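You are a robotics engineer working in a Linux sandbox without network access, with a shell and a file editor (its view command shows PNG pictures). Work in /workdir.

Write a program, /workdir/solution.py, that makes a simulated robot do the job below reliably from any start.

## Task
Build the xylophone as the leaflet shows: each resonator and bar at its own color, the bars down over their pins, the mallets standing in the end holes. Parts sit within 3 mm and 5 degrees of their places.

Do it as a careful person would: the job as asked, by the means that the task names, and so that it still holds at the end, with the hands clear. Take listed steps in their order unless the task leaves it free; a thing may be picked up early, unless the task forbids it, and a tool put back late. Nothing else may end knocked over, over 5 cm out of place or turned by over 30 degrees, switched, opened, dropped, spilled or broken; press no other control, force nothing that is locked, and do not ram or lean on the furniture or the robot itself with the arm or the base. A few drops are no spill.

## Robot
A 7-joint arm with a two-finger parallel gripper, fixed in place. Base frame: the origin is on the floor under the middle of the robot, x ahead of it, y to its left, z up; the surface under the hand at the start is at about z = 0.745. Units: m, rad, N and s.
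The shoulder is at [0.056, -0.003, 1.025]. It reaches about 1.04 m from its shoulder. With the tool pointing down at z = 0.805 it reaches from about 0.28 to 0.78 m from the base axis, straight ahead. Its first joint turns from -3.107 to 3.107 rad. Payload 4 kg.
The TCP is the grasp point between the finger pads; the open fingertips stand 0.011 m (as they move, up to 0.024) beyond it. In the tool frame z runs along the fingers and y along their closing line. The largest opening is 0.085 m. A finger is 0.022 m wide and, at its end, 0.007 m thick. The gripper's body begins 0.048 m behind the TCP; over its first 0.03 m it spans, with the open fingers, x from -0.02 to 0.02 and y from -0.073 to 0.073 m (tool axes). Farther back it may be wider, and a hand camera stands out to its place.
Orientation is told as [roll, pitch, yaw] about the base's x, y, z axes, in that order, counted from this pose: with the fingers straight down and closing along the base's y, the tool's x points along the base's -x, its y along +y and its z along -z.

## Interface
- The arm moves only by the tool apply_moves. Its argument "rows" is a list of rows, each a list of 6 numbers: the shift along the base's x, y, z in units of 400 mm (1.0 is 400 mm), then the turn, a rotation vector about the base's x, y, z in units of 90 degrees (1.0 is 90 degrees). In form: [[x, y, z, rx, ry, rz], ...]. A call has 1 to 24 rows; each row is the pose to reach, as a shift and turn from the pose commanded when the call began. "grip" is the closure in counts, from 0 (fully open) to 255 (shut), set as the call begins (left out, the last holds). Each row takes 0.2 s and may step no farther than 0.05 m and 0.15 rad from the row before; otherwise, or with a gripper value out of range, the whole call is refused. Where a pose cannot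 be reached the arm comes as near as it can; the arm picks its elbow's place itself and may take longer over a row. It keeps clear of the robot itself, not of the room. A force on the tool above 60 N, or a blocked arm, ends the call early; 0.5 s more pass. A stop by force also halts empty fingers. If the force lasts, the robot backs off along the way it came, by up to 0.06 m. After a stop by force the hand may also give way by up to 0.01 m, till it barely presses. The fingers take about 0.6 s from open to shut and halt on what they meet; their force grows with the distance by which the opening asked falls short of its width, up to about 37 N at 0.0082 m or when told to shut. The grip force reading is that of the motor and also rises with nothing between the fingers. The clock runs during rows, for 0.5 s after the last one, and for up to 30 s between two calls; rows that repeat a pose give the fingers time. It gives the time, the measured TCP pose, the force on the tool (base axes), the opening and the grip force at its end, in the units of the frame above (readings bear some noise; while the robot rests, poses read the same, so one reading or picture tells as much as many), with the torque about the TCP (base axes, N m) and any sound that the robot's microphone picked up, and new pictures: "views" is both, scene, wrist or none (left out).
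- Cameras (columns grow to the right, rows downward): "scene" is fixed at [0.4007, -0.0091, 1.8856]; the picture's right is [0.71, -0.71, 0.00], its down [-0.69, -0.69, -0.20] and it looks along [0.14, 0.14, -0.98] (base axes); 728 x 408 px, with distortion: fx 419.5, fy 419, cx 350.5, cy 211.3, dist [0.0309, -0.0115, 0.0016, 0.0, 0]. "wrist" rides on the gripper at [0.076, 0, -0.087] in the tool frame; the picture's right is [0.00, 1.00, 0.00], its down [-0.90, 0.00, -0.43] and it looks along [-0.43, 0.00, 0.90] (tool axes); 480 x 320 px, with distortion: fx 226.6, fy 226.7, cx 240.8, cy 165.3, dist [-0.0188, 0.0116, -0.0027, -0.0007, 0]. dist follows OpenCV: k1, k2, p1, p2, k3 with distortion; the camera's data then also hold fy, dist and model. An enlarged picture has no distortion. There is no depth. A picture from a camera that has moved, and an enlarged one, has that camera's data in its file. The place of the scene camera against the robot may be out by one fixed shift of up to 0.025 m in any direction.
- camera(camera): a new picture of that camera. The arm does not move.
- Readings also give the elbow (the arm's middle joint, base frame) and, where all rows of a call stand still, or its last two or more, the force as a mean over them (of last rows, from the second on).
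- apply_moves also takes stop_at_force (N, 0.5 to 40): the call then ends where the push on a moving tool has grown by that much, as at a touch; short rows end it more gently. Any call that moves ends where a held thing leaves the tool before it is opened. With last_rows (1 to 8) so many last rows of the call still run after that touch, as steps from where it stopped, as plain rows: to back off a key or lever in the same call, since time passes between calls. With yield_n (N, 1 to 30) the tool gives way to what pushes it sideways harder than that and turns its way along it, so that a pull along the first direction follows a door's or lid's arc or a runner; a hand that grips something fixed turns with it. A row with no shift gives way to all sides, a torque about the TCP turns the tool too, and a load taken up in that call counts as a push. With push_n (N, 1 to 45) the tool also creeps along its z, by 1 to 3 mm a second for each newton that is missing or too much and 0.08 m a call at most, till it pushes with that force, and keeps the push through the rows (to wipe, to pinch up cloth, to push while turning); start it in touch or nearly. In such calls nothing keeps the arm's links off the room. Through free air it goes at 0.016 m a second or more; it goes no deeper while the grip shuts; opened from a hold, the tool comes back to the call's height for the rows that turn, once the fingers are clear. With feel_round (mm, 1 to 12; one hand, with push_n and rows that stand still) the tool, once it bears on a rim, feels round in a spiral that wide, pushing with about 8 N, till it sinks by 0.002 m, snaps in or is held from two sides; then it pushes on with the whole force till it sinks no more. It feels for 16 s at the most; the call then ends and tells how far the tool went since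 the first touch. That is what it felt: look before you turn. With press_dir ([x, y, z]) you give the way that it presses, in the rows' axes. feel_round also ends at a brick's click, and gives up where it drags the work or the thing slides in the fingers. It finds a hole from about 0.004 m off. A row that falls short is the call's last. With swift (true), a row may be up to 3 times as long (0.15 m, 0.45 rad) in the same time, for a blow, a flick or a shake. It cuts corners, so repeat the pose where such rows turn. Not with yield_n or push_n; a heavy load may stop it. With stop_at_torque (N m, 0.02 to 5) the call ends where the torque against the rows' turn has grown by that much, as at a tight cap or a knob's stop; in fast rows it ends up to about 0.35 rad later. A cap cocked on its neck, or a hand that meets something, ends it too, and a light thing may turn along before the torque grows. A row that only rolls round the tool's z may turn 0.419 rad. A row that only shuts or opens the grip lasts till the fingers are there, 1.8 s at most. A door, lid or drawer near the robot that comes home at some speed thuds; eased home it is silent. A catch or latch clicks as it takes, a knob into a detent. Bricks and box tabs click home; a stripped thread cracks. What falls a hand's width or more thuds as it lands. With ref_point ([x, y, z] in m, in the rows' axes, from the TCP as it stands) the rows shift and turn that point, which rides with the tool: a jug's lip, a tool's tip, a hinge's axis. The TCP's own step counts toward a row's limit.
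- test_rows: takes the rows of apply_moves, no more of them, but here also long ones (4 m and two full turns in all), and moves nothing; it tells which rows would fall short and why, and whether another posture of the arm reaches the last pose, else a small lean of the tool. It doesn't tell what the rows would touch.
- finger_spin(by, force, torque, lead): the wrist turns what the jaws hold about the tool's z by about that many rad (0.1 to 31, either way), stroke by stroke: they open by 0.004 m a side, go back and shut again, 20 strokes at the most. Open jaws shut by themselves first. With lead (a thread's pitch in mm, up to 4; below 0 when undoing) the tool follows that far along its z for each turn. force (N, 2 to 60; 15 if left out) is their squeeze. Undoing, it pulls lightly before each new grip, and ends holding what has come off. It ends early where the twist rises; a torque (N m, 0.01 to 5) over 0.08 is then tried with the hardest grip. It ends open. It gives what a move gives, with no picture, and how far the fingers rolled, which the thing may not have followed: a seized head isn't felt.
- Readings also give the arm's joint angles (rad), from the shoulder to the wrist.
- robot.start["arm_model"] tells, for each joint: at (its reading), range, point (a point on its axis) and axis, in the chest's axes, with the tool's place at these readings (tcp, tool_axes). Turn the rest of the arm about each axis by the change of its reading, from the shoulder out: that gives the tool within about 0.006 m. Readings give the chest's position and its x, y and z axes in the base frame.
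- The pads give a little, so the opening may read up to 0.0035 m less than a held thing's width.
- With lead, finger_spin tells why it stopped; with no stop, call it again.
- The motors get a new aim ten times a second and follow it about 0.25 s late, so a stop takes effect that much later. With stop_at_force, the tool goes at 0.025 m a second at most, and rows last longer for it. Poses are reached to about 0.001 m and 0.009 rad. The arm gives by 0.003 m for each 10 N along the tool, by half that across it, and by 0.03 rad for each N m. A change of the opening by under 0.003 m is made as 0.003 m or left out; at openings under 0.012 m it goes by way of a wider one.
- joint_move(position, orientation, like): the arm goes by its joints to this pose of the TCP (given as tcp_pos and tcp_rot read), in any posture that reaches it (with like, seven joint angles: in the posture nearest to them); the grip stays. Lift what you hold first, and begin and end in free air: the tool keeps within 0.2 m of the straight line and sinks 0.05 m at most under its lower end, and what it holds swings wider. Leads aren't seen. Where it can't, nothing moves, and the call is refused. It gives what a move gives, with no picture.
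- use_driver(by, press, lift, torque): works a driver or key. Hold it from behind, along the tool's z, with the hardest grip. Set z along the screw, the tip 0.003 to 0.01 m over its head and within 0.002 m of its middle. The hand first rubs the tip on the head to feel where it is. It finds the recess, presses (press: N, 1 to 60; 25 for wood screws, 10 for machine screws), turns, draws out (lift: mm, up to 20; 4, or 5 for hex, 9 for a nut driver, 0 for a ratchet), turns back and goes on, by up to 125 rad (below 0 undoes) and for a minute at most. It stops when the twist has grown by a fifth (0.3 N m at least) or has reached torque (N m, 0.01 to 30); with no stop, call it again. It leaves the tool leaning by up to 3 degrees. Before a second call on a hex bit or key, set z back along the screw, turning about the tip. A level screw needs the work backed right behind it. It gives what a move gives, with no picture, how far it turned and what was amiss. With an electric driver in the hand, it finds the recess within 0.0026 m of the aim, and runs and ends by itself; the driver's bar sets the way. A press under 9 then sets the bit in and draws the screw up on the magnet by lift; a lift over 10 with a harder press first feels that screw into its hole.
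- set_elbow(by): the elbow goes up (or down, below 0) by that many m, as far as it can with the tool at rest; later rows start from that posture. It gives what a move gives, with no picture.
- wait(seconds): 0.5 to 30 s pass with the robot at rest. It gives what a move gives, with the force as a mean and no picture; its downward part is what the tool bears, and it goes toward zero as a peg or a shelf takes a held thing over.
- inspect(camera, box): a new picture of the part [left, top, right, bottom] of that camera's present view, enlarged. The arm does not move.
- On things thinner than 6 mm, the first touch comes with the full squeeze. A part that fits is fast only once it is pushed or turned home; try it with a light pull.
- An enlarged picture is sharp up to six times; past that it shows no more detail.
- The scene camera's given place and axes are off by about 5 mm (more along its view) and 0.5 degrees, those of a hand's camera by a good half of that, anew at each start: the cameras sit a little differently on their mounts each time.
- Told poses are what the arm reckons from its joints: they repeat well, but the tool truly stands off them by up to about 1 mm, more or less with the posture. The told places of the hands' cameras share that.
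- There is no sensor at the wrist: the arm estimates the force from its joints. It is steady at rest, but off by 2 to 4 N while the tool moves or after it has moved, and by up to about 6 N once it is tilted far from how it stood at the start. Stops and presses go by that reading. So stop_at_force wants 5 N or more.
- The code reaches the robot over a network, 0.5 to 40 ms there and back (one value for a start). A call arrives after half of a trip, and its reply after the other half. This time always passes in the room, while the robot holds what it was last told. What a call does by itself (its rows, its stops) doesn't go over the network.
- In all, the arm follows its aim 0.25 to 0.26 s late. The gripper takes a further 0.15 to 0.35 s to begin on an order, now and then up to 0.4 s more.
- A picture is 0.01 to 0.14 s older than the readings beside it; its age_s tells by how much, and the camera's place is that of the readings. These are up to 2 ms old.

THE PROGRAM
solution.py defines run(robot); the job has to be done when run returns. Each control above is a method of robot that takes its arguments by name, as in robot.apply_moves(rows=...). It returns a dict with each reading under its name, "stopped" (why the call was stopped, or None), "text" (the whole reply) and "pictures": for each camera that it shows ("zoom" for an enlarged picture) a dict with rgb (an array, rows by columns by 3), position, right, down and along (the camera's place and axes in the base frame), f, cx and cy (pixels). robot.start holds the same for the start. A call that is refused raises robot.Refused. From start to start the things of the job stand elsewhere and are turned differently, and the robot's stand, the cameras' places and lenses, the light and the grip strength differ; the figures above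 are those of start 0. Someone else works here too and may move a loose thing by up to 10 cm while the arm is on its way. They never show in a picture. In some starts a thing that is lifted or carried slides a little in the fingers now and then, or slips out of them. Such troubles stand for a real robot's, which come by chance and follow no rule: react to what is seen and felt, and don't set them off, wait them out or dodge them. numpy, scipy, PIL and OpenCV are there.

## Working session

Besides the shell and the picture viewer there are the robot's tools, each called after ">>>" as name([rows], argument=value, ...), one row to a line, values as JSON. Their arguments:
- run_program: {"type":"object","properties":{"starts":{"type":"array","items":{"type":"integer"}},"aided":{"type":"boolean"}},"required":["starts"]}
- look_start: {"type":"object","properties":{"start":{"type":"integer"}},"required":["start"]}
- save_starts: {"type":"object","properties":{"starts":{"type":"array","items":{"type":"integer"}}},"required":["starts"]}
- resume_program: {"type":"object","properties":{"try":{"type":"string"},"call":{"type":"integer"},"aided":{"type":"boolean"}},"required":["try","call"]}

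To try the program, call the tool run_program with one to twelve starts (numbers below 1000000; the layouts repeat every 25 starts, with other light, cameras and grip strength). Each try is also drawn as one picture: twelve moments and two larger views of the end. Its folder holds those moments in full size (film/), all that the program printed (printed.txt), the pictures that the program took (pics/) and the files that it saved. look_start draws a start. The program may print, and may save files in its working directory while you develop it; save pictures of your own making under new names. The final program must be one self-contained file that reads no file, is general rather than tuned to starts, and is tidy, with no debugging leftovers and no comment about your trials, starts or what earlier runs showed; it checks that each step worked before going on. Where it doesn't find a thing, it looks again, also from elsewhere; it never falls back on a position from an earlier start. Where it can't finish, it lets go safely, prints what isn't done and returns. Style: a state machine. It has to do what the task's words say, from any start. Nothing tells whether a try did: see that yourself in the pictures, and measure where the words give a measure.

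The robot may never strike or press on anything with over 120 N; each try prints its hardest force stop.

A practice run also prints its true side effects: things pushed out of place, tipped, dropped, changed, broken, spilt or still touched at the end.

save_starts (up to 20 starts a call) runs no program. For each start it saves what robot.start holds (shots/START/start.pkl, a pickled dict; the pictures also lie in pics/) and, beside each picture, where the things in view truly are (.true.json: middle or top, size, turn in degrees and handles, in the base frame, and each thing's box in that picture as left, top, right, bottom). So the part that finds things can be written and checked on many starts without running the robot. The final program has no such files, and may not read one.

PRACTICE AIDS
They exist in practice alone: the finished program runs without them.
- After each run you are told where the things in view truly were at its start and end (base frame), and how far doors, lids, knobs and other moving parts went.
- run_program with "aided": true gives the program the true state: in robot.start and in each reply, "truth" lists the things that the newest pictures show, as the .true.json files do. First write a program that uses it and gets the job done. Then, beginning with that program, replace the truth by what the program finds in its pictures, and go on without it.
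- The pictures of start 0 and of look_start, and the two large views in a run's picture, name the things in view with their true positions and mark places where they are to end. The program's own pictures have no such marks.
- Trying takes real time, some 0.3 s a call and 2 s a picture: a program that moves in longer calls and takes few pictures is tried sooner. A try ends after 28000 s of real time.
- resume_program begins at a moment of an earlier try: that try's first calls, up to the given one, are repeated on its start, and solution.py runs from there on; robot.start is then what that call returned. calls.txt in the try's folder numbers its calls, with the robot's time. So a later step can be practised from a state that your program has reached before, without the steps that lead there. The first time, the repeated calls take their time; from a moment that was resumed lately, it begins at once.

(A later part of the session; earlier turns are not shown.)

```bash
cd /workdir/dev && cat src/20_arm.py src/30_frame.py src/50_scene.py
```

```text
# ================================================================ the arm
class Setback(Exception):
    """A step did not work out."""


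class Arm:
    """Moves the tool, works the fingers and takes pictures."""

    def __init__(self, robot):
        self.robot = robot
        self.reading = robot.start
        self.aim = self.tool
        lens = robot.start["pictures"]["wrist"]
        self.lens = lens["f"], np.array([lens["cx"], lens["cy"]]), np.array(lens["rgb"].shape[1::-1])
        axes = Rotation.from_matrix(np.array(robot.start["arm_model"]["tool_axes"]).T).as_matrix()
        self.told_mount = Pose(self.tool.t, axes).inv @ told_camera(lens)
        self.mount = self.told_mount

    @property
    def tool(self):
        turned = Rotation.from_euler("xyz", self.reading["tcp_rot"]).as_matrix()
        return Pose(self.reading["tcp_pos"], turned @ down(np.pi))

    @property
    def gap(self):
        return self.reading["finger_gap"]

    def unfold(self, ahead):
        """Takes the posture with the elbow up and the wrist in the middle of its range."""
        self.follow(between(self.aim, self.aim.shifted(EZ * max(1.15 - self.aim.t[2], 0))))
        self.aim = Pose(SHOULDER * EX + 0.40 * level(ahead) + 1.12 * EZ, down(ahead))
        self.reading = self.robot.joint_move(position=self.aim.t.tolist(),
                                             orientation=[0, 0, float(wrap(ahead - np.pi))],
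                                             like=[float(ahead), 0.2, 0, 1.4, 0, 1.5, 0])

    def follow(self, poses, gap=None, force=None):
        """Runs through the poses; False where a force or a joint's end stopped it."""
        options = {} if force is None else {"stop_at_force": force}
        if gap is not None:
            options["grip"] = int(np.clip(round((0.0852 - gap) / 0.000334), 0, 255))
        while poses:
            start = self.aim
            count = next((i for i, pose in enumerate(poses[:24])
                          if np.linalg.norm(rotvec(pose.R @ start.R.T)) > 2.8), 24)
            batch, poses = poses[:count], poses[count:]
            rows = [[*(pose.t - start.t) / 0.4, *rotvec(pose.R @ start.R.T) / (np.pi / 2)]
                    for pose in batch]
            self.reading = self.robot.apply_moves(rows=np.array(rows).tolist(), **options)
            self.aim, tool = batch[-1], self.tool
            if self.reading["stopped"] or "out of reach" in self.reading["text"]: log("  stop", self.reading["stopped"] or " ".join(l for l in self.reading["text"].split("\n") if "out of reach" in l), self.reading["contact_force"], (tool.t - self.aim.t) / MM, "" if self.reading["stopped"] else self.reading["text"].split("joint angles:")[1].split("\n")[0])  #D
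            error = tool.t - self.aim.t
            twisted = np.linalg.norm(rotvec(tool.R @ self.aim.R.T)) > 0.03
            if self.reading["stopped"] or "out of reach" in self.reading["text"]:
                way = unit(self.aim.t - start.t)
                on_line = start.t + way * np.dot(tool.t - start.t, way)
                self.aim = Pose(on_line if np.linalg.norm(on_line - tool.t) < 2 * MM else tool.t,
                                tool.R if twisted else self.aim.R)
                return False
            if force is None:
                gain = 1.0 if np.linalg.norm(error) > 2 * MM else 0.2
                twist = rotvec(tool.R @ self.aim.R.T) * (1.0 if twisted else 0.1)
                self.aim = Pose(self.aim.t + gain * error, turn(twist) @ self.aim.R)
        return True

    def run(self, poses, gap=None, settle=2):
        if not self.follow(poses + poses[-1:] * settle, gap):
            raise Setback("the arm was stopped on its way")

    def move(self, *targets, gap=None, settle=2):
        self.run(chain(self.aim, *((target, 0.04) for target in targets)), gap, settle)

    def creep(self, *legs, force=7.0):
        """Goes slowly along (target, step) legs; False where it touched something on the way."""
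        return self.follow(chain(self.aim, *legs, twist=0.03), force=force)

    def grip(self, gap):
        self.follow([self.aim] * 4, gap)
        return self.gap

    def pixels_of(self, points, tool=None):
        f, centre, _ = self.lens
        local = ((tool or self.tool) @ self.mount).inv @ np.atleast_2d(points)
        return f * local[:, :2] / np.maximum(local[:, 2:], 1e-3) + centre

    def look(self, points=None, zoom=6.0):
        """A picture from the hand, enlarged as far as it still shows the points."""
        size = self.lens[2]
        low, high = np.zeros(2), size
        if points is not None:
            pixels = np.clip(self.pixels_of(points), 0, size)
            low, high = pixels.min(axis=0), pixels.max(axis=0)
        extent = size * min(max(((high - low + 8) / size).max(), 1 / zoom), 1.0)
        return self.look_through(np.clip((low + high - extent) / 2, 0, size - extent), extent)

    def look_through(self, corner, extent):
        box = [int(round(v)) for v in (*corner, *(np.add(corner, extent)))]
        picture = self.robot.inspect(camera="wrist", box=box)["pictures"]["zoom"]
        tool = Pose(self.tool.t, told_camera(picture).R @ self.told_mount.R.T)
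        PICS.append((tool @ self.mount, tool, self.gap))  #D
        return View(picture, tool @ self.mount, tool, self.gap)

    def look_ahead(self):
        """The largest picture that the fingers stay out of."""
        size = self.lens[2]
        return self.look_through((size[0] / 6, 0), size / 1.5)

    def look_from_above(self):
        rows, columns = self.robot.start["pictures"]["scene"]["rgb"].shape[:2]
        picture = self.robot.inspect(camera="scene", box=[0, 0, columns, rows])["pictures"]["zoom"]
        PICS.append((told_camera(picture), None, 0))  #D
        return View(picture, told_camera(picture))

    def vantage(self, point, heading, distance, lean=0.0, aside=0.0):
        """A tool pose with the point in the middle of `look_ahead`, or off it by an angle to the
        side, leaning as the reach needs."""
        outward = np.cross(level(bearing(point - SHOULDER)), EZ)
        for extra in np.arange(0, 40, 5) * DEG:
            R = turn(outward, extra) @ down(heading, np.cross(level(heading), EZ) * lean)
            sight = R @ turn(EY, -11 * DEG) @ turn(EX, aside) @ EZ
            tool = Pose(point - distance * sight - R @ self.mount.t, R)
            if np.linalg.norm(wrist_of(tool) - SHOULDER) < REACH[1]:
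                break
        return within_reach(tool)


# ================================================================ finding the frame
def deck_edges(notes):
    """The colour marks of the notes, and the dark blocks at the ends of the deck."""
    marks = [oblong(np.array([NOTE_X[n], side * MARK_Y, 0]), MARK_HALF, (5, 2)) for n in notes for side in (-1, 1)]
    middle, half = (FRAME_HALF[0] + DECK_HALF[0]) / 2, ((FRAME_HALF[0] - DECK_HALF[0]) / 2, DECK_HALF[1])
    blocks = [Edges.joined([oblong(side * middle * EX, half, (4, 12)),
                            circle(side * END_HOLE_X * EX, END_HOLE_RADIUS, 8, hole=True)], one_face=True)
              for side in (-1, 1)]
    return Edges.joined(marks + blocks)


def search_frame(view, near, half, bars):
    """The best match of the deck's colours near a point: its score and the frame's pose.

    The notes of the mounted `bars` show those in place of their marks.
    """
    step = 3 * MM
    ground = grid_on(flat([*near[:2], DECK_Z]), (half, half), step)
    local = grid_on(Pose(), (0.18, 0.18), step)
    paints = (to_lab([PAINT])[0] - to_lab([[WOOD]])[0])[:, 1:]
    reach = np.zeros(8)
    reach[[bar.note for bar in bars]] = [bar.half[0] for bar in bars]
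    layers = []
    for z, notes in ((0.0, reach == 0), (Rail.HEIGHT + Bar.THICKNESS, reach > 0)):
        if notes.any():
            chroma = view.read(view.project(ground + z * EZ), view.lab[..., 1:] * view.clear[..., None])
            layers.append((chroma - cv2.blur(chroma, (15, 15)), notes))
    best = (-1.0, None)
    for yaw in np.arange(0, 360, 3) * DEG:
        x, y, _ = np.moveaxis(flat((0, 0, 0), yaw).inv @ local, -1, 0)
        note = np.abs(x[..., None] - NOTE_X).argmin(axis=-1)
        painted = (np.abs(x - NOTE_X[note]) < MARK_HALF[0]) & (
            (np.abs(np.abs(y) - MARK_Y) < MARK_HALF[1]) | (np.abs(y) < reach[note]))
        pattern = cv2.GaussianBlur(paints[note] * painted[..., None], (0, 0), 0.8)
        pattern -= cv2.blur(pattern, (15, 15))
        deck = (np.abs(x) < DECK_HALF[0]) & (np.abs(y) < np.maximum(reach[note], 0.03) + 0.015)
        match = power = 0
        for chroma, notes in layers:
            field = np.float32(deck & notes[note])
            match += cv2.matchTemplate(chroma, pattern * field[..., None], cv2.TM_CCORR)
            power += cv2.matchTemplate((chroma ** 2).sum(axis=2) + 4, field, cv2.TM_CCORR)
        score = match / np.sqrt(power * (pattern[deck] ** 2).sum())
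        row, column = np.unravel_index(score.argmax(), score.shape)
        if score[row, column] > best[0]:
            middle = len(local) // 2
            best = (float(score[row, column]), flat(ground[row + middle, column + middle], yaw))
    return best


def calibrate(mount, tools, sightings, frame):
    """The camera's true mount, the frame's pose and the largest miss that is left, from the
    frame's pose in the camera at each tool pose."""
    corners = np.array([(x, y, 0) for x in (-0.14, 0.14) for y in (-0.03, 0.03)])

    def misses(x):
        true_mount, true_frame = mount.nudged(x[:6]), frame.nudged(np.r_[x[6:9], 0, 0, x[9]])
        gaps = [(tool @ true_mount @ seen) @ corners - true_frame @ corners
                for tool, seen in zip(tools, sightings)]
        return np.r_[np.ravel(gaps) / (0.7 * MM), x[:3] / (4 * MM), x[3:6] / (0.6 * DEG),
                     (true_frame.t[2] - DECK_Z) / (1 * MM)]

    x = least_squares(misses, np.zeros(10), loss="soft_l1", x_scale=MM).x
    worst = np.abs(misses(x)[:-7]).max() * 0.7 * MM
    return mount.nudged(x[:6]), frame.nudged(np.r_[x[6:9], 0, 0, x[9]]), worst


# ================================================================ the scene
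class Scene:
    """What is known of the table: the frame, the parts, and what else stands there."""

    def __init__(self):
        self.frame = None
        self.steps = [[Resonator(n) for n in range(4)], [Resonator(n) for n in range(4, 8)],
                      [Rail(), Rail()], [Bar(n) for n in range(4)], [Bar(n) for n in range(4, 8)],
                      [Mallet(), Mallet()]]
        self.parts = [part for step in self.steps for part in step]
        self.fixtures = []
        self.bare = np.zeros((0, 3))

    @property
    def mounted(self):
        return [part for part in self.parts if part.seat]

    @property
    def loose(self):
        return [part for part in self.parts if not part.seat]

    def set_frame(self, pose):
        self.frame = pose
        for part in self.mounted:
            part.pose = pose @ part.seat

    def frame_box(self):
        long, wide = FRAME_HALF
        return Box.spanning((-long, -wide, -DECK_HEIGHT), (long, wide, 0)).placed(self.frame)

    def obstacles(self, without=None):
        table = Box.spanning((-2, -2, 0), (2, 2, TABLE_Z))
        return [table, self.frame_box(), *self.fixtures,
                *(box for part in self.parts if part.pose and part is not without for box in part.solids())]

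    @property
    def bars(self):
        return [part for part in self.mounted if isinstance(part, Bar)]

    def frame_edges(self, kinds):
        """The deck's edges, and the top faces of the mounted parts of some kinds."""
        faces = [part.face.placed(part.seat) for part in self.mounted if isinstance(part, kinds)]
        return Edges.joined([deck_edges(set(range(8)) - {bar.note for bar in self.bars}), *faces])

    def screens(self, without):
        """What may hide a part."""
        solids = [box for part in self.parts if part.pose and part is not without for box in part.solids()]
        return [self.frame_box().grown(-1.5 * MM), *(box.grown(-0.3 * MM) for box in solids)]

    def fit_frame(self, view, starts, sigma, kinds=Rail):
        edges, eye = self.frame_edges(kinds), starts[0].inv @ view.camera.t
        for part in self.mounted:
            for box in part.solids(part.seat):
                edges = edges[~box.grown(-0.3 * MM).hides(eye, edges.points)]
        screens = [box for part in self.loose if part.pose and not part.lost for box in part.solids()]
        return best_fit([view], lambda _: edges, starts, sigma, 3 * MM, screens, enough=0.75)

    def confirm(self, views, part):
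        """Measures a part anew as far as the views show it; it is lost where they show it gone."""
        found = best_fit(views, part.edges, part.seatings(part.pose), part.leeway(part.pose) / 2, 3 * MM,
                         self.screens(part), enough=0.6)
        if found.count > 40 and found.support < 0.45 or part.seat and found.count > 40 and not part.sits_at_place(self.frame.inv @ found.pose): log("  doubt", part.name, found.support, found.count, part.pose.inv @ found.pose)  #D
        if found.count > 40:
            if found.support < 0.4 or part.seat and not part.sits_at_place(self.frame.inv @ found.pose):
                part.lost, part.seat = True, None
            elif found.support > 0.6 and not part.seat:
                part.pose = part.settled(found.pose, [])

    def search(self, survey, part):
        """Looks for a lost part in a survey."""
        ample = 1.5 * len(part.edges(np.array([0.1, 0.1, 0.4])).points)

        def merit(found):
            doubts = sum(np.linalg.norm(found.pose.t - place) < 0.01 for place in part.false_places)
            return (found.support * part.likeness(survey.views, found.pose) * min(found.count / ample, 1)
                    * 0.8 ** doubts)

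        starts = [start for guess in part.guesses(survey, part.pose is not None) if part.likeness(survey.views, guess) > 0.2
                  for start in part.variants(guess)] + [part.pose] * bool(part.pose)
        best = max((fit(survey.views, part.edges, start, part.leeway(start), 4 * MM) for start in starts),
                   key=merit, default=None)
        log("  search", part.name, best and (round(best.support, 2), best.count, round(merit(best), 2), best.pose))  #D
        if best and merit(best) > 0.35:
            part.pose, part.lost = part.settled(best.pose, survey.views), False
            survey.pass_over([box.grown(3 * MM) for box in part.solids()])

    def revise(self, survey):
        """Sees whether the loose parts are still where they were, and searches for the others."""
        for part in self.loose:
            if not part.lost:
                self.confirm(survey.views, part)
        survey.pass_over([box.grown(3 * MM) for part in self.parts if not part.lost for box in part.solids()])
        for kind, part in product((Bar, Rail, Mallet, Resonator), self.parts):
            if part.lost and isinstance(part, kind):
                self.search(survey, part)

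    def take_in(self, views):
        """Finds the fixtures and all loose parts in views of the whole table."""
        survey = Survey(views, self.frame @ Pose((0, 0.02, 0)), (0.62, 0.40), [self.frame_box()])
        self.read_table(survey)
        self.revise(survey)
        for part in self.loose:
            if isinstance(part, Mallet) and not part.lost and part.pose.tilt < 10 * DEG:
                self.fixtures.append(Box(Pose(part.pose @ part.tip, self.frame.R), np.array([0.03, 0.02, 0.033])))

    def read_table(self, survey):
        """Finds the trays, the leaflet and the bare table by their colours."""
        def leaflet(x, y):
            foot = np.abs(x) < LEAFLET_HALF
            return contrast(foot & (np.abs(y - 0.01) < 0.01), foot & (np.abs(y + 0.012) < 0.012))

        def tray(x, y):
            return np.maximum(np.abs(x) - TRAY_HALF[0], np.abs(y) - TRAY_HALF[1])

        clues = [(lambda view: view.grey(0.17, 0.55), lambda x, y: contrast(tray(x, y) < 0)),
                 (lambda view: view.wooden,
                  lambda x, y: contrast(np.abs(tray(x, y) - 0.008) < 0.006, np.abs(tray(x, y) + 0.008) < 0.006))]
        lining = oblong(0 * EZ, TRAY_HALF, (30, 20))
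        trays = [fit(survey.views, lambda eye: lining, pose, leeway(5, 0, 0, 2), 4 * MM).pose
                 for pose in survey.search(clues, TRAY_Z, 0.22, np.arange(0, 180, 2) * DEG, apart=0.2)]
        self.fixtures = [Box(pose.shifted(-TRAY_HEIGHT * EZ), np.r_[np.add(TRAY_HALF, 3 * MM), TRAY_HEIGHT])
                         for pose in trays]
        behind = Survey(survey.views, self.frame @ Pose((0, 0.26, 0)), (0.62, 0.17))
        for foot in behind.search([(lambda view: view.grey(0.5, 1.03), leaflet)], TABLE_Z, 0.22,
                                  np.arange(-50, 51, 2) * DEG, count=1):
            sheet = Box.spanning((-LEAFLET_HALF - 0.02, 0, -0.02), (LEAFLET_HALF + 0.02, 0.1, LEAFLET_HEIGHT))
            self.fixtures.append(sheet.placed(foot @ Pose(R=turn(EX, -LEAFLET_LEAN))))
        bare = np.uint8(survey.plan(lambda view: view.wooden, TABLE_Z) > 0.45)
        room = cv2.distanceTransform(bare, cv2.DIST_L2, 5) * survey.STEP
        self.bare = np.dstack([survey.grid[..., :2], room])[::5, ::5].reshape(-1, 3)
```

```bash
cd /workdir/dev && cat src/40_parts.py src/60_plan.py
```

```text
# ================================================================ the parts
TRAY_Z = TABLE_Z + TRAY_HEIGHT
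ALL_ROUND = [flat((0, 0, 0), angle) for angle in np.arange(0, 360, 15) * DEG]
END_FOR_END = [Pose(), flat((0, 0, 0), np.pi)]


@dataclass
class Grip:
    """Where the tool stands in a part's axes; only an exact grip will do to mount the part."""
    pose: Pose
    width: float
    opening: float
    release: float
    cost: float
    exact: bool


def pinch(point, width, play, cost, exact=True, beyond=0.0, pitch=0, roll=0, heading=0, slack=None):
    """A grip with the fingertips `beyond` a point; the angles are in degrees."""
    R = turn(EX, roll * DEG) @ turn(EY, pitch * DEG) @ down(heading * DEG)
    tcp = np.array(point) + (beyond - tip_depth(width)) * R[:, 2]
    return Grip(Pose(tcp, R), width, width + 2 * play, width + 2 * (slack or play), cost, exact)


class Part:
    """A piece of the kit: its shape, how it is found, how it is gripped and where it belongs.

    `pose` is where it was last seen, `seat` its pose in the frame once it is mounted, `tip` the
    point that meets its place first, `entry` how far it goes down from there and `lodge` how far
    it is then eased against the wall of its hole. `spins` are the turns that leave it the same,
    `rests` the ways it may lie on the table, best first.
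    """
    name, note = "", None
    spins, rests, sight, squareness, anchor, lodge = [Pose()], [], 0.26, 0.4 * DEG, 0 * EZ, 0.0

    def __init__(self):
        self.pose = self.seat = None
        self.lost = True
        self.setbacks = 0
        self.false_places, self.failed_grips = [], []

    def solids(self, pose=None):
        return [Box((pose or self.pose) @ box.pose, box.half, box.light and not self.seat) for box in self.boxes]

    def corners(self, pose=None):
        return np.concatenate([box.corners() for box in self.solids(pose)])

    def likeness(self, views, pose):
        """How much of its outline has its paint."""
        if self.note is None:
            return 1.0
        masks = [view.covered_by(self.solids(pose)) * view.clear for view in views]
        painted = sum((mask * view.paints[self.note]).sum() for mask, view in zip(masks, views) if mask.any())
        return min(2 * painted / max(sum(mask.sum() for mask in masks), 1), 1.0)

    def variants(self, pose):
        """Starts for a fit where the pose is known only roughly."""
        return [pose]

    def seatings(self, goal):
        """Starts for a fit where the part should be at its place."""
        return [goal, goal.shifted(4 * MM * EZ)]

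    def sits_at_place(self, seat):
        """Whether a pose in the frame's axes is within the tolerance of a place for this part."""
        for place in self.places():
            off = place.inv @ seat
            shift = off @ self.anchor - self.anchor
            turned = off.tilt if self.spins is ALL_ROUND else min(
                np.linalg.norm(rotvec((off @ spin).R)) for spin in self.spins)
            if np.hypot(*shift[:2]) < 3 * MM and abs(shift[2]) < 2.5 * MM and turned < 4.5 * DEG:
                return True
        return False

    def seats(self, mounted):
        """The ways to lie at the first of its places that is still free."""
        taken = [part.seat.t for part in mounted if part.name == self.name]
        free = [place for place in self.places() if all(np.linalg.norm(place.t - t) > 0.03 for t in taken)]
        return [free[0] @ spin for spin in self.spins]

    def settled(self, pose, views):
        """The measured pose, put right by what is known of how the part lies."""
        return pose

    def grounded(self, pose):
        """The pose at the exact height of the table or a tray, where the part rests squarely on one."""
        for rest, ground in product(self.rests, (TABLE_Z, TRAY_Z)):
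            drop = pose.t[2] - rest.t[2] - ground
            if abs(rest.R[2, 2] - pose.R[2, 2]) < 1e-4 and abs(drop) < 4 * MM:
                return pose.shifted(-drop * EZ)
        return pose

    def disorder(self, pose):
        """The index of the rest that is nearest to a pose."""
        return int(np.argmax([rest.R[2, 2] * pose.R[2, 2] - abs(rest.R[2, 2]) / 2 for rest in self.rests] or [0]))


class Resonator(Part):
    """Its origin is the middle of the open end; z points out of it."""
    HEIGHTS = (0.080, 0.071, 0.063, 0.059, 0.053, 0.047, 0.041, 0.039)
    COLLAR, COLLAR_HEIGHT, BODY, BORE = 0.0163, 0.0108, 0.0127, 0.0112
    spins = ALL_ROUND

    def __init__(self, note):
        super().__init__()
        self.note, self.name, self.height = note, f"{COLOURS[note]} resonator", self.HEIGHTS[note]
        self.boxes = [Box.spanning((-0.9 * r, -0.9 * r, -depth), (0.9 * r, 0.9 * r, 0))
                      for r, depth in ((self.COLLAR, self.COLLAR_HEIGHT), (self.BODY, self.height))]
        self.tip, self.entry = -self.height * EZ, self.height - self.COLLAR_HEIGHT
        self.rests = [Pose(self.height * EZ), Pose((self.height / 2, 0, self.COLLAR), turn(EY, np.pi / 2)),
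                      Pose(R=turn(EY, np.pi))]

    def edges(self, eye):
        neck, foot = -self.COLLAR_HEIGHT, -self.height
        body = [wall(eye, self.BODY, foot, neck - 2 * MM, 8)]
        collar = [wall(eye, self.COLLAR, neck, 0, 3)]
        steep = unit(eye)[2]
        if steep > 0.25:
            collar.append(Edges.joined([circle(0 * EZ, self.COLLAR, 28),
                                        circle(0 * EZ, self.BORE, 20, hole=True)], one_face=True))
        else:
            collar.append(rim(eye, self.COLLAR, 0, -1, 10))
        if steep < -0.25:
            body.append(circle(foot * EZ, self.BODY, 28))
            collar = [clear_of_disc(piece, eye, self.BODY + 2 * MM, foot) for piece in collar]
        else:
            body.append(rim(eye, self.BODY, foot, 1, 12))
            body = [clear_of_disc(piece, eye, self.COLLAR + 1 * MM, neck) for piece in body]
        return Edges.joined(collar + body)

    def guesses(self, survey, thorough):
        def paint(view):
            return view.paints[self.note]

        def light(view):
            return stands_out(view.value, 21, 0.5)

        mouth = [(paint, ring_pattern((-1, self.COLLAR))),
                 (light, ring_pattern((self.BORE + MM, self.COLLAR - MM), (-1, self.BORE - MM)))]
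        foot = [(paint, ring_pattern((-1, self.BODY), (self.COLLAR + 2 * MM, self.COLLAR + 7 * MM)))]
        side = [(paint, slab_pattern(self.height / 2, 0.0135))]
        for ground in (TRAY_Z, TABLE_Z):
            yield from survey.search(mouth, ground + self.height, 0.018)
            for pose in survey.search(foot, ground + self.height, 0.024):
                yield pose @ Pose(-self.height * EZ) @ self.rests[2]
        for pose in survey.search(side, TABLE_Z + 0.018, 0.056, np.arange(0, 180, 10) * DEG):
            for spin in END_FOR_END:
                yield pose @ spin @ self.rests[1].shifted(-(self.COLLAR + 2 * MM) * EZ)

    def leeway(self, pose):
        return leeway(5, 2, 2, 0) if abs(pose.R[2, 2]) > 0.7 else np.r_[[5 * MM] * 3, 6 * DEG, 6 * DEG, 0]

    def settled(self, pose, views):
        axis = pose.R[:, 2]
        if abs(axis[2]) > np.cos(4 * DEG):
            return Pose(pose.t, self.rests[0 if axis[2] > 0 else 2].R)
        return Pose(pose.t, turn(EZ, bearing(axis)) @ turn(EY, pose.tilt))

    def grips(self):
        collar, body = 2 * self.COLLAR, 2 * self.BODY
        yield pinch(-0.0085 * EZ, collar, 0.006, 0)
        yield pinch(-0.0085 * EZ, collar, 0.003, 1)
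        yield pinch(self.tip + 0.015 * EZ, body, 0.007, 1, False, pitch=180)
        for side in (-1, 1):
            yield pinch(-0.006 * EZ, collar, 0.005, 2, pitch=15 * side)
            for play, beyond, cost in ((0.007, 0.007, 1), (0.003, 0.004, 4)):
                yield pinch(-max(self.height / 2, 0.023) * EZ, body, play, cost, False, beyond, 90 * side)
            for pitch in (55, 65):
                yield pinch(-0.005 * EZ, collar, 0.006, pitch / 20, False, 0.0085, pitch * side)
            for pitch in (125, 135):
                yield pinch(self.tip + 0.011 * EZ, body, 0.007, 2, False, 0.007, pitch * side)

    def places(self):
        return [Pose((NOTE_X[self.note], 0, self.COLLAR_HEIGHT))]


class Slat(Part):
    """A long part with a flat top, gripped across its width."""

    def variants(self, pose):
        return [pose @ Pose(R=turn(EX, roll * DEG)) for roll in (0, -18, 18)]

    def settled(self, pose, views):
        return flat(pose.t, pose.yaw) if pose.tilt < 2.5 * DEG else pose

    def slat_grips(self, width, places, headings):
        """Each place is an offset along the part, its cost and whether it allows an exact grip."""
        for (offset, cost, exact), pitch, roll, heading, (raised, play) in product(
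                places, (0, -15, 15, -30, 30, -45, 45), (0, -10, 10), headings, ((0, 0.003), (0, 0.002), (0.0053, 0.002))):
            height = self.tip[2] + 0.002 + raised + 0.011 * abs(np.sin(pitch * DEG))
            cost += (pitch / 15) ** 2 + abs(roll) / 5 + raised / 0.003 + (0.003 - play) / 0.002
            yield pinch((offset, 0, height), width, play, cost, exact and roll == 0 and abs(pitch) <= 30,
                        0, pitch, roll, heading, 0.0013)


class Bar(Slat):
    """Its origin is its middle; x points to the top of its letter and z out of that face."""
    LENGTHS = (0.180, 0.170, 0.160, 0.156, 0.147, 0.139, 0.131, 0.128)
    WIDTH, THICKNESS, HOLE = 0.026, 0.013, 0.003

    def __init__(self, note):
        super().__init__()
        self.note, self.name = note, f"{COLOURS[note]} bar"
        self.half = np.array([self.LENGTHS[note], self.WIDTH, self.THICKNESS]) / 2
        self.boxes = [Box(Pose(), self.half, light=True)]
        top = self.half[2] * EZ
        self.tip, self.entry, self.rests = -top, Rail.PIN_HEIGHT, [Pose(top)]
        self.face = Edges.joined([oblong(top, self.half, (20, 7)),
                                  *(circle(top + side * RAIL_Y * EX, self.HOLE, 10, hole=True)
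                                    for side in (-1, 1))], one_face=True)

    def edges(self, eye):
        return Edges.joined([self.face, flanks(eye, self.half, self.half[2], -self.half[2], (14, 5))])

    def guesses(self, survey, thorough):
        top = [(lambda view: view.paints[self.note], slab_pattern(*self.half[:2]))]
        for pose in survey.search(top, TRAY_Z + 0.011, self.half[0] + 0.014, np.arange(0, 180, 3) * DEG,
                                  apart=0.05):
            yield pose.shifted(self.tip)

    def leeway(self, pose):
        return np.r_[5 * MM, 5 * MM, 5 * MM, 10 * DEG, 3 * DEG, 3 * DEG]

    def settled(self, pose, views):
        pose = super().settled(pose, views)
        return pose if sum(self.upright(view, pose) for view in views) >= 0 else pose @ END_FOR_END[1]

    def upright(self, view, pose):
        """How much better the letter reads with its top toward x than the other way round."""
        def cropped(ink):
            x, y, width, height = cv2.boundingRect(np.uint8(ink > 0.5))
            return cv2.resize(ink[y:y + height + 1, x:x + width + 1], (12, 20), interpolation=cv2.INTER_AREA)

        field = grid_on(pose @ Pose(-self.tip), (0.017, 0.010), 0.25 * MM)
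        if not view.sees(field[::20, ::17]).all():
            return 0.0
        patch = view.read(view.project(field), view.lab).transpose(1, 0, 2)[::-1, ::-1]
        ink = np.linalg.norm(patch - np.median(patch, axis=(0, 1)), axis=2)
        glyph = cv2.putText(np.zeros((90, 90), np.float32), LETTERS[self.note], (10, 75),
                            cv2.FONT_HERSHEY_SIMPLEX, 2.5, 1.0, 12)
        seen, glyph = cropped(ink / max(np.percentile(ink, 97), 1)), cropped(glyph)
        return float(np.mean(seen * (glyph - glyph[::-1, ::-1]))) / view.pixel_size(pose.t) ** 2 * MM ** 2

    def grips(self):
        places = [(offset, abs(offset) / 0.015, abs(offset) < 0.03) for offset in (0, -0.025, 0.025, -0.048, 0.048)]
        return self.slat_grips(self.WIDTH, places, (0, 180))

    def places(self):
        return [flat((NOTE_X[self.note], 0, Rail.HEIGHT + self.half[2]), np.pi / 2)]

    def seats(self, mounted):
        """It goes where the pins of the mounted rails stand."""
        front, back = sorted((rail.seat @ (NOTE_X[self.note] * np.sign(rail.seat.R[0, 0]) * EX)
                              for rail in mounted if isinstance(rail, Rail)), key=lambda pin: pin[1])
        return [flat([*(front + back)[:2] / 2, Rail.HEIGHT + self.half[2]], bearing(back - front))]


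class Rail(Slat):
    """Its origin is the middle of the felt; x runs along it and z along the pins."""
    HALF, FELT_HALF = (0.1665, 0.008), (0.153, 0.006)
    HEIGHT, FELT, PIN, PIN_HEIGHT, HOLE = 0.016, 0.0025, 0.00175, 0.020, 0.0035
    name, spins, sight, squareness = "pin rail", END_FOR_END, 0.42, 0.12 * DEG
    tip, entry, rests = -HEIGHT * EZ, DOWEL_HEIGHT, [Pose(HEIGHT * EZ)]

    def __init__(self):
        super().__init__()
        long, wide = self.HALF
        self.boxes = [Box.spanning((-long, -wide, -self.HEIGHT), (long, wide, 0))]
        self.boxes += [Box.spanning((x - self.PIN, -self.PIN, 0), (x + self.PIN, self.PIN, self.PIN_HEIGHT))
                       for x in NOTE_X]
        self.face = oblong(0 * EZ, self.FELT_HALF, (32, 5))
        self.holes = [circle(side * DOWEL_X * EX - self.FELT * EZ, self.HOLE, 8, hole=True) for side in (-1, 1)]

    def edges(self, eye):
        pins = [wall(eye, self.PIN, 3 * MM, self.PIN_HEIGHT - 3 * MM, 3, x * EX) for x in NOTE_X]
        return Edges.joined([self.face, *self.holes, *pins,
                             flanks(eye, self.HALF, -self.FELT, -self.HEIGHT, (20, 3))])

    def guesses(self, survey, thorough):
        felt = [(lambda view: stands_out(view.value * (1 - view.saturation), 15, 0.3),
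                 slab_pattern(*self.FELT_HALF))]
        return survey.search(felt, TRAY_Z + 0.011, 0.17, np.arange(0, 180, 1.5) * DEG)

    def leeway(self, pose):
        return np.r_[6 * MM, 5 * MM, 5 * MM, 10 * DEG, 2 * DEG, 2 * DEG]

    def grips(self):
        """Gripped toward one end, that end stays in the camera's view."""
        return self.slat_grips(2 * self.HALF[1], ((0.076, 0, True), (0, 3, False)), (0,))

    def places(self):
        return [Pose((0, side * RAIL_Y, self.HEIGHT)) for side in (1, -1)]


class Mallet(Part):
    """Its origin is the middle of its head; z points away from the shaft."""
    HEAD, SHAFT, LENGTH, CHAMFER = 0.0124, 0.004, 0.180, 0.0025
    name, spins, sight = "mallet", ALL_ROUND, 0.30
    tip, entry, lodge = -LENGTH * EZ, 0.036, 0.003
    anchor = tip + entry / 2 * EZ
    rests = [Pose((LENGTH / 2, 0, HEAD), turn(EY, np.arccos((HEAD - SHAFT) / LENGTH)))]

    def __init__(self):
        super().__init__()
        self.boxes = [Box(Pose(), np.full(3, 0.85 * self.HEAD)),
                      Box.spanning((-self.SHAFT, -self.SHAFT, -self.LENGTH), (self.SHAFT, self.SHAFT, 0))]

    def edges(self, eye):
        facing = Pose(R=swing(EZ, unit(eye)))
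        share = self.HEAD / np.linalg.norm(eye)
        head = circle(self.HEAD * share * EZ, self.HEAD * np.sqrt(1 - share ** 2), 32).placed(facing)
        end = (rim(eye, self.SHAFT, self.CHAMFER - self.LENGTH, 1, 10) if unit(eye - self.tip)[2] > 0.9
               else rim(eye, self.SHAFT - self.CHAMFER / 2, -self.LENGTH, 1, 10))
        shaft = Edges.joined([wall(eye, self.SHAFT, self.CHAMFER - self.LENGTH, -self.HEAD, 18), end])
        aside = np.linalg.norm(np.cross(unit(eye - shaft.points), shaft.points), axis=1)
        return Edges.joined([head, shaft[aside > self.HEAD + 2 * MM]])

    def leanings(self, pose, pivot):
        return [pose] + [pose @ Pose(pivot, turn(level(angle * DEG), lean * DEG)) @ Pose(-pivot)
                         for lean, step in ((1.6, 60), (3.2, 30)) for angle in range(0, 360, step)]

    def variants(self, pose):
        return self.leanings(pose, 0 * EZ) if pose.tilt < 10 * DEG else [pose]

    def seatings(self, goal):
        return self.leanings(goal, self.anchor)

    def guesses(self, survey, thorough):
        head = [(lambda view: -stands_out(view.value, 61, 0.6),
                 ring_pattern((-1, self.HEAD), (self.HEAD + 2 * MM, self.HEAD + 7 * MM)))]
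        yield from survey.search(head, TRAY_Z + self.LENGTH, 0.022, count=5)
        for z in np.arange(TABLE_Z + self.HEAD, DECK_Z + 0.05, 0.012) if thorough else ():
            for pose in survey.search(head, z, 0.022, count=4):
                yield Pose(pose.t, swing(EZ, -self.shaft_from(pose.t, survey.views)))

    def shaft_from(self, head, views):
        """The direction from a head in which the views show a thin stick most plainly."""
        slopes, headings = np.meshgrid(np.arange(-40, 41, 2.5) * DEG, np.arange(0, 360, 1.5) * DEG)
        ways = np.column_stack([np.cos(slopes.ravel()) * f(headings.ravel()) for f in (np.cos, np.sin)]
                               + [np.sin(slopes.ravel())])
        ways = ways[(head + self.LENGTH * ways)[:, 2] > TABLE_Z - 0.005]
        points = head + ways[:, None] * np.linspace(0.025, 0.97 * self.LENGTH, 12)[:, None]
        score = np.zeros(len(ways))
        for view in views:
            if view.frames(head, 0):
                aside = 1.7 * self.SHAFT * unit(np.cross(ways, view.camera.t - head))[:, None]
                left, middle, right = (view.read(view.project(points + k * aside), view.lab) for k in (-1, 0, 1))
                score += np.minimum(np.minimum(np.linalg.norm(middle - left, axis=2),
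                                               np.linalg.norm(middle - right, axis=2)), 10).mean(axis=1)
        return ways[score.argmax()]

    def leeway(self, pose):
        return leeway(5, 4, 3, 0)

    def settled(self, pose, views):
        return Pose(pose.t, swing(EZ, pose.R[:, 2]) if pose.tilt < 30 * DEG
                    else turn(EZ, bearing(pose.R[:, 2])) @ turn(EY, pose.tilt))

    def grips(self):
        """At the pitches of the exact grips, the camera sees the tip past the head."""
        for pitch, beyond, cost in ((0, 10, 0), (12, 10, 1), (-12, 10, 2), (24, 10, 4), (35, 4, 8), (-57, 6, 9)):
            yield pinch(0 * EZ, 2 * self.HEAD, 0.008, cost, True, beyond * MM, pitch)
        for pitch, beyond in product((-90, 90, -70, 70), (0.008, 0.004)):
            yield pinch(0 * EZ, 2 * self.HEAD, 0.008, 4 - beyond / 0.004, False, beyond, pitch)

    def places(self):
        return [Pose((side * END_HOLE_X, 0, self.LENGTH - self.entry)) for side in (-1, 1)]


# ================================================================ planning
@dataclass
class Transfer:
    """A way to take a part (as turned by `spin`) and set it down at `goal`; `seat` is that goal
    in the frame's axes, or None where the part is only set down to be gripped anew."""
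    grip: Grip
    spin: Pose
    goal: Pose
    seat: Pose
    cost: float


def backed_off(tool, distance):
    """The pose raised within the plane of the finger pads."""
    closing = tool.R[:, 1]
    return tool.shifted(distance * unit(EZ - closing[2] * closing))


def effort(tool, grip, opening, rise, obstacles):
    """What it costs to come down to a pose with open fingers; infinite where that can't be done."""
    path = [backed_off(tool, share * rise) for share in (0, 0.5, 1)]
    if not (in_reach(path[0]) and in_reach(path[2])):
        return np.inf
    points, margins = hand_points(round(opening / MM))
    points = points + (tip_depth(grip.width) - tip_depth(opening)) * EZ
    pads = np.abs(points[:, 1]) < opening / 2 + 0.0075
    cost = (wrist_angles(tool)[1] / (100 * DEG)) ** 2
    for pose, wanted in zip(path, (0.003, 0.006, 0.006)):
        room = clearance(pose @ points, obstacles, margins, enough=0.015)
        if room < 0.8 * MM and (room < -3 * MM or clearance(pose @ points[pads], obstacles) < 1 * MM or clearance(
                pose @ points, [box for box in obstacles if not box.light], margins) < 0.8 * MM):
            return np.inf
        cost += max(wanted - room, 0) / (2 * MM)
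    return cost


def mistrust(part, tool):
    """The added cost of a grip that is like one that has failed."""
    return 5 * sum(np.linalg.norm(failed.t - tool.t) < 0.008 and np.abs(failed.R - tool.R).max() < 0.35
                   for failed in part.failed_grips)


def best_transfer(part, pose, goals, obstacles, mounting):
    """The cheapest transfer to one of the goals, each given as (cost, pose, seat)."""
    best = None
    least = min((cost for cost, _, _ in goals), default=np.inf)
    for grip in sorted(part.grips(), key=lambda grip: grip.cost):
        if best and grip.cost + least >= best.cost:
            break
        if mounting and not grip.exact:
            continue
        takes = [(effort(tool, grip, grip.opening, HOVER, obstacles) + mistrust(part, tool), spin) for spin in part.spins
                 for tool in [pose @ spin @ grip.pose] if gripping(tool)]
        take, spin = min(takes, key=lambda entry: entry[0], default=(np.inf, None))
        rise = HOVER / 2 + (part.entry if mounting else 0)
        for cost, goal, seat in sorted(goals, key=lambda entry: entry[0]):
            cost += grip.cost + take
            if cost >= (best.cost if best else np.inf):
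                break
            if gripping(goal @ grip.pose):
                cost += effort(goal @ grip.pose, grip, grip.release, rise, obstacles)
                if cost < (best.cost if best else np.inf):
                    best = Transfer(grip, spin, goal, seat, cost)
    return best


def gripping(tool):
    """Whether the fingers point downward and close across a roughly level line."""
    return tool.R[2, 2] < -0.3 and abs(tool.R[2, 1]) < 0.6


def stopovers(scene, part, rest):
    """Goals on the bare table, best in front of the frame, for a part to lie in one of its rests."""
    spots = scene.bare[scene.bare[:, 2] > 0.045]
    wish = scene.frame @ np.array([0, -0.18, 0])
    costs = np.linalg.norm(spots[:, :2] - wish[:2], axis=1) / 0.05 + np.maximum(0.08 - spots[:, 2], 0) / 0.02
    others = scene.obstacles(part)[1:]
    bare, chosen = cKDTree(scene.bare[:, :2]), []
    for index in np.argsort(costs):
        if len(chosen) < 6 and all(np.linalg.norm(spots[index, :2] - spots[other, :2]) > 0.05 for other in chosen):
            chosen.append(index)
    goals = []
    for index, spin in product(chosen, ALL_ROUND[::2]):
        goal = flat([*spots[index, :2], TABLE_Z], scene.frame.yaw) @ spin @ rest
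        body = np.concatenate([box.surface(0.02) for box in part.solids(goal)])
        if scene.bare[bare.query(body[:, :2])[1], 2].min() > 0.015 and clearance(body, others) > 0.02:
            goals.append((costs[index], goal, None))
    return goals


def plan_transfer(scene, part, pose=None, foresight=True):
    """The next transfer toward the part's seat: straight there, or by way of the table."""
    pose, obstacles = pose or part.pose, scene.obstacles(part)
    seats = [(0.0, scene.frame @ seat, seat) for seat in part.seats(scene.mounted)]
    transfer = best_transfer(part, pose, seats, obstacles, True)
    for rest in part.rests[:part.disorder(pose) + foresight] if not transfer else []:
        goals = stopovers(scene, part, rest)
        for _ in range(8):
            transfer = best_transfer(part, pose, goals, obstacles, False)
            if not transfer:
                break
            if not foresight or plan_transfer(scene, part, part.settled(transfer.goal, []), False):
                return transfer
            goals = [entry for entry in goals if entry[1] is not transfer.goal]
            transfer = None
    return transfer


def plan_shelving(scene, part, grip):
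    """The best goal on the table for a part that is held by this grip, or None."""
    obstacles = scene.obstacles(part)[1:]
    for rest in part.rests:
        options = [(cost + effort(goal @ grip.pose, grip, grip.release, HOVER, obstacles), goal)
                   for cost, spot, _ in stopovers(scene, part, rest) for spin in part.spins
                   for goal in [spot @ spin] if gripping(goal @ grip.pose)]
        cost, goal = min(options, key=lambda option: option[0], default=(np.inf, None))
        if cost < np.inf:
            return goal
    return None


def plan_path(start, target, points, margins, obstacles):
    """Rows to the target by the lowest way over the obstacles."""
    best, most = None, -np.inf
    for rise in np.arange(0, 0.34, 0.03):
        z = min(start.t[2], target.t[2]) + rise
        up, over = (within_reach(pose.shifted((z - pose.t[2]) * EZ)) if z > pose.t[2] else pose
                    for pose in (start, target))
        across = [within_reach(pose) for pose in between(up, over)[:-1]] + [over]
        descent = between(over, target) if over is not target else []
        room = np.inf
        for pose in across + descent:
            aside = min(np.linalg.norm((pose.t - end.t)[:2]) + 0.2 * np.linalg.norm(rotvec(pose.R @ end.R.T))
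                        for end in (start, target))
            room = min(room, clearance(pose @ points, obstacles, margins) - min(0.002 + aside / 2, 0.02))
        if room > most + 1 * MM:
            best, most = [up] * (up is not start) + across + descent, room
        if room > 0:
            break
    log("  path", len(best), "room", most / MM, "top", max(p.t[2] for p in best)) if most < 0 else None  #D
    return chain(start, *((pose, 0.045) for pose in best), twist=0.14)
```

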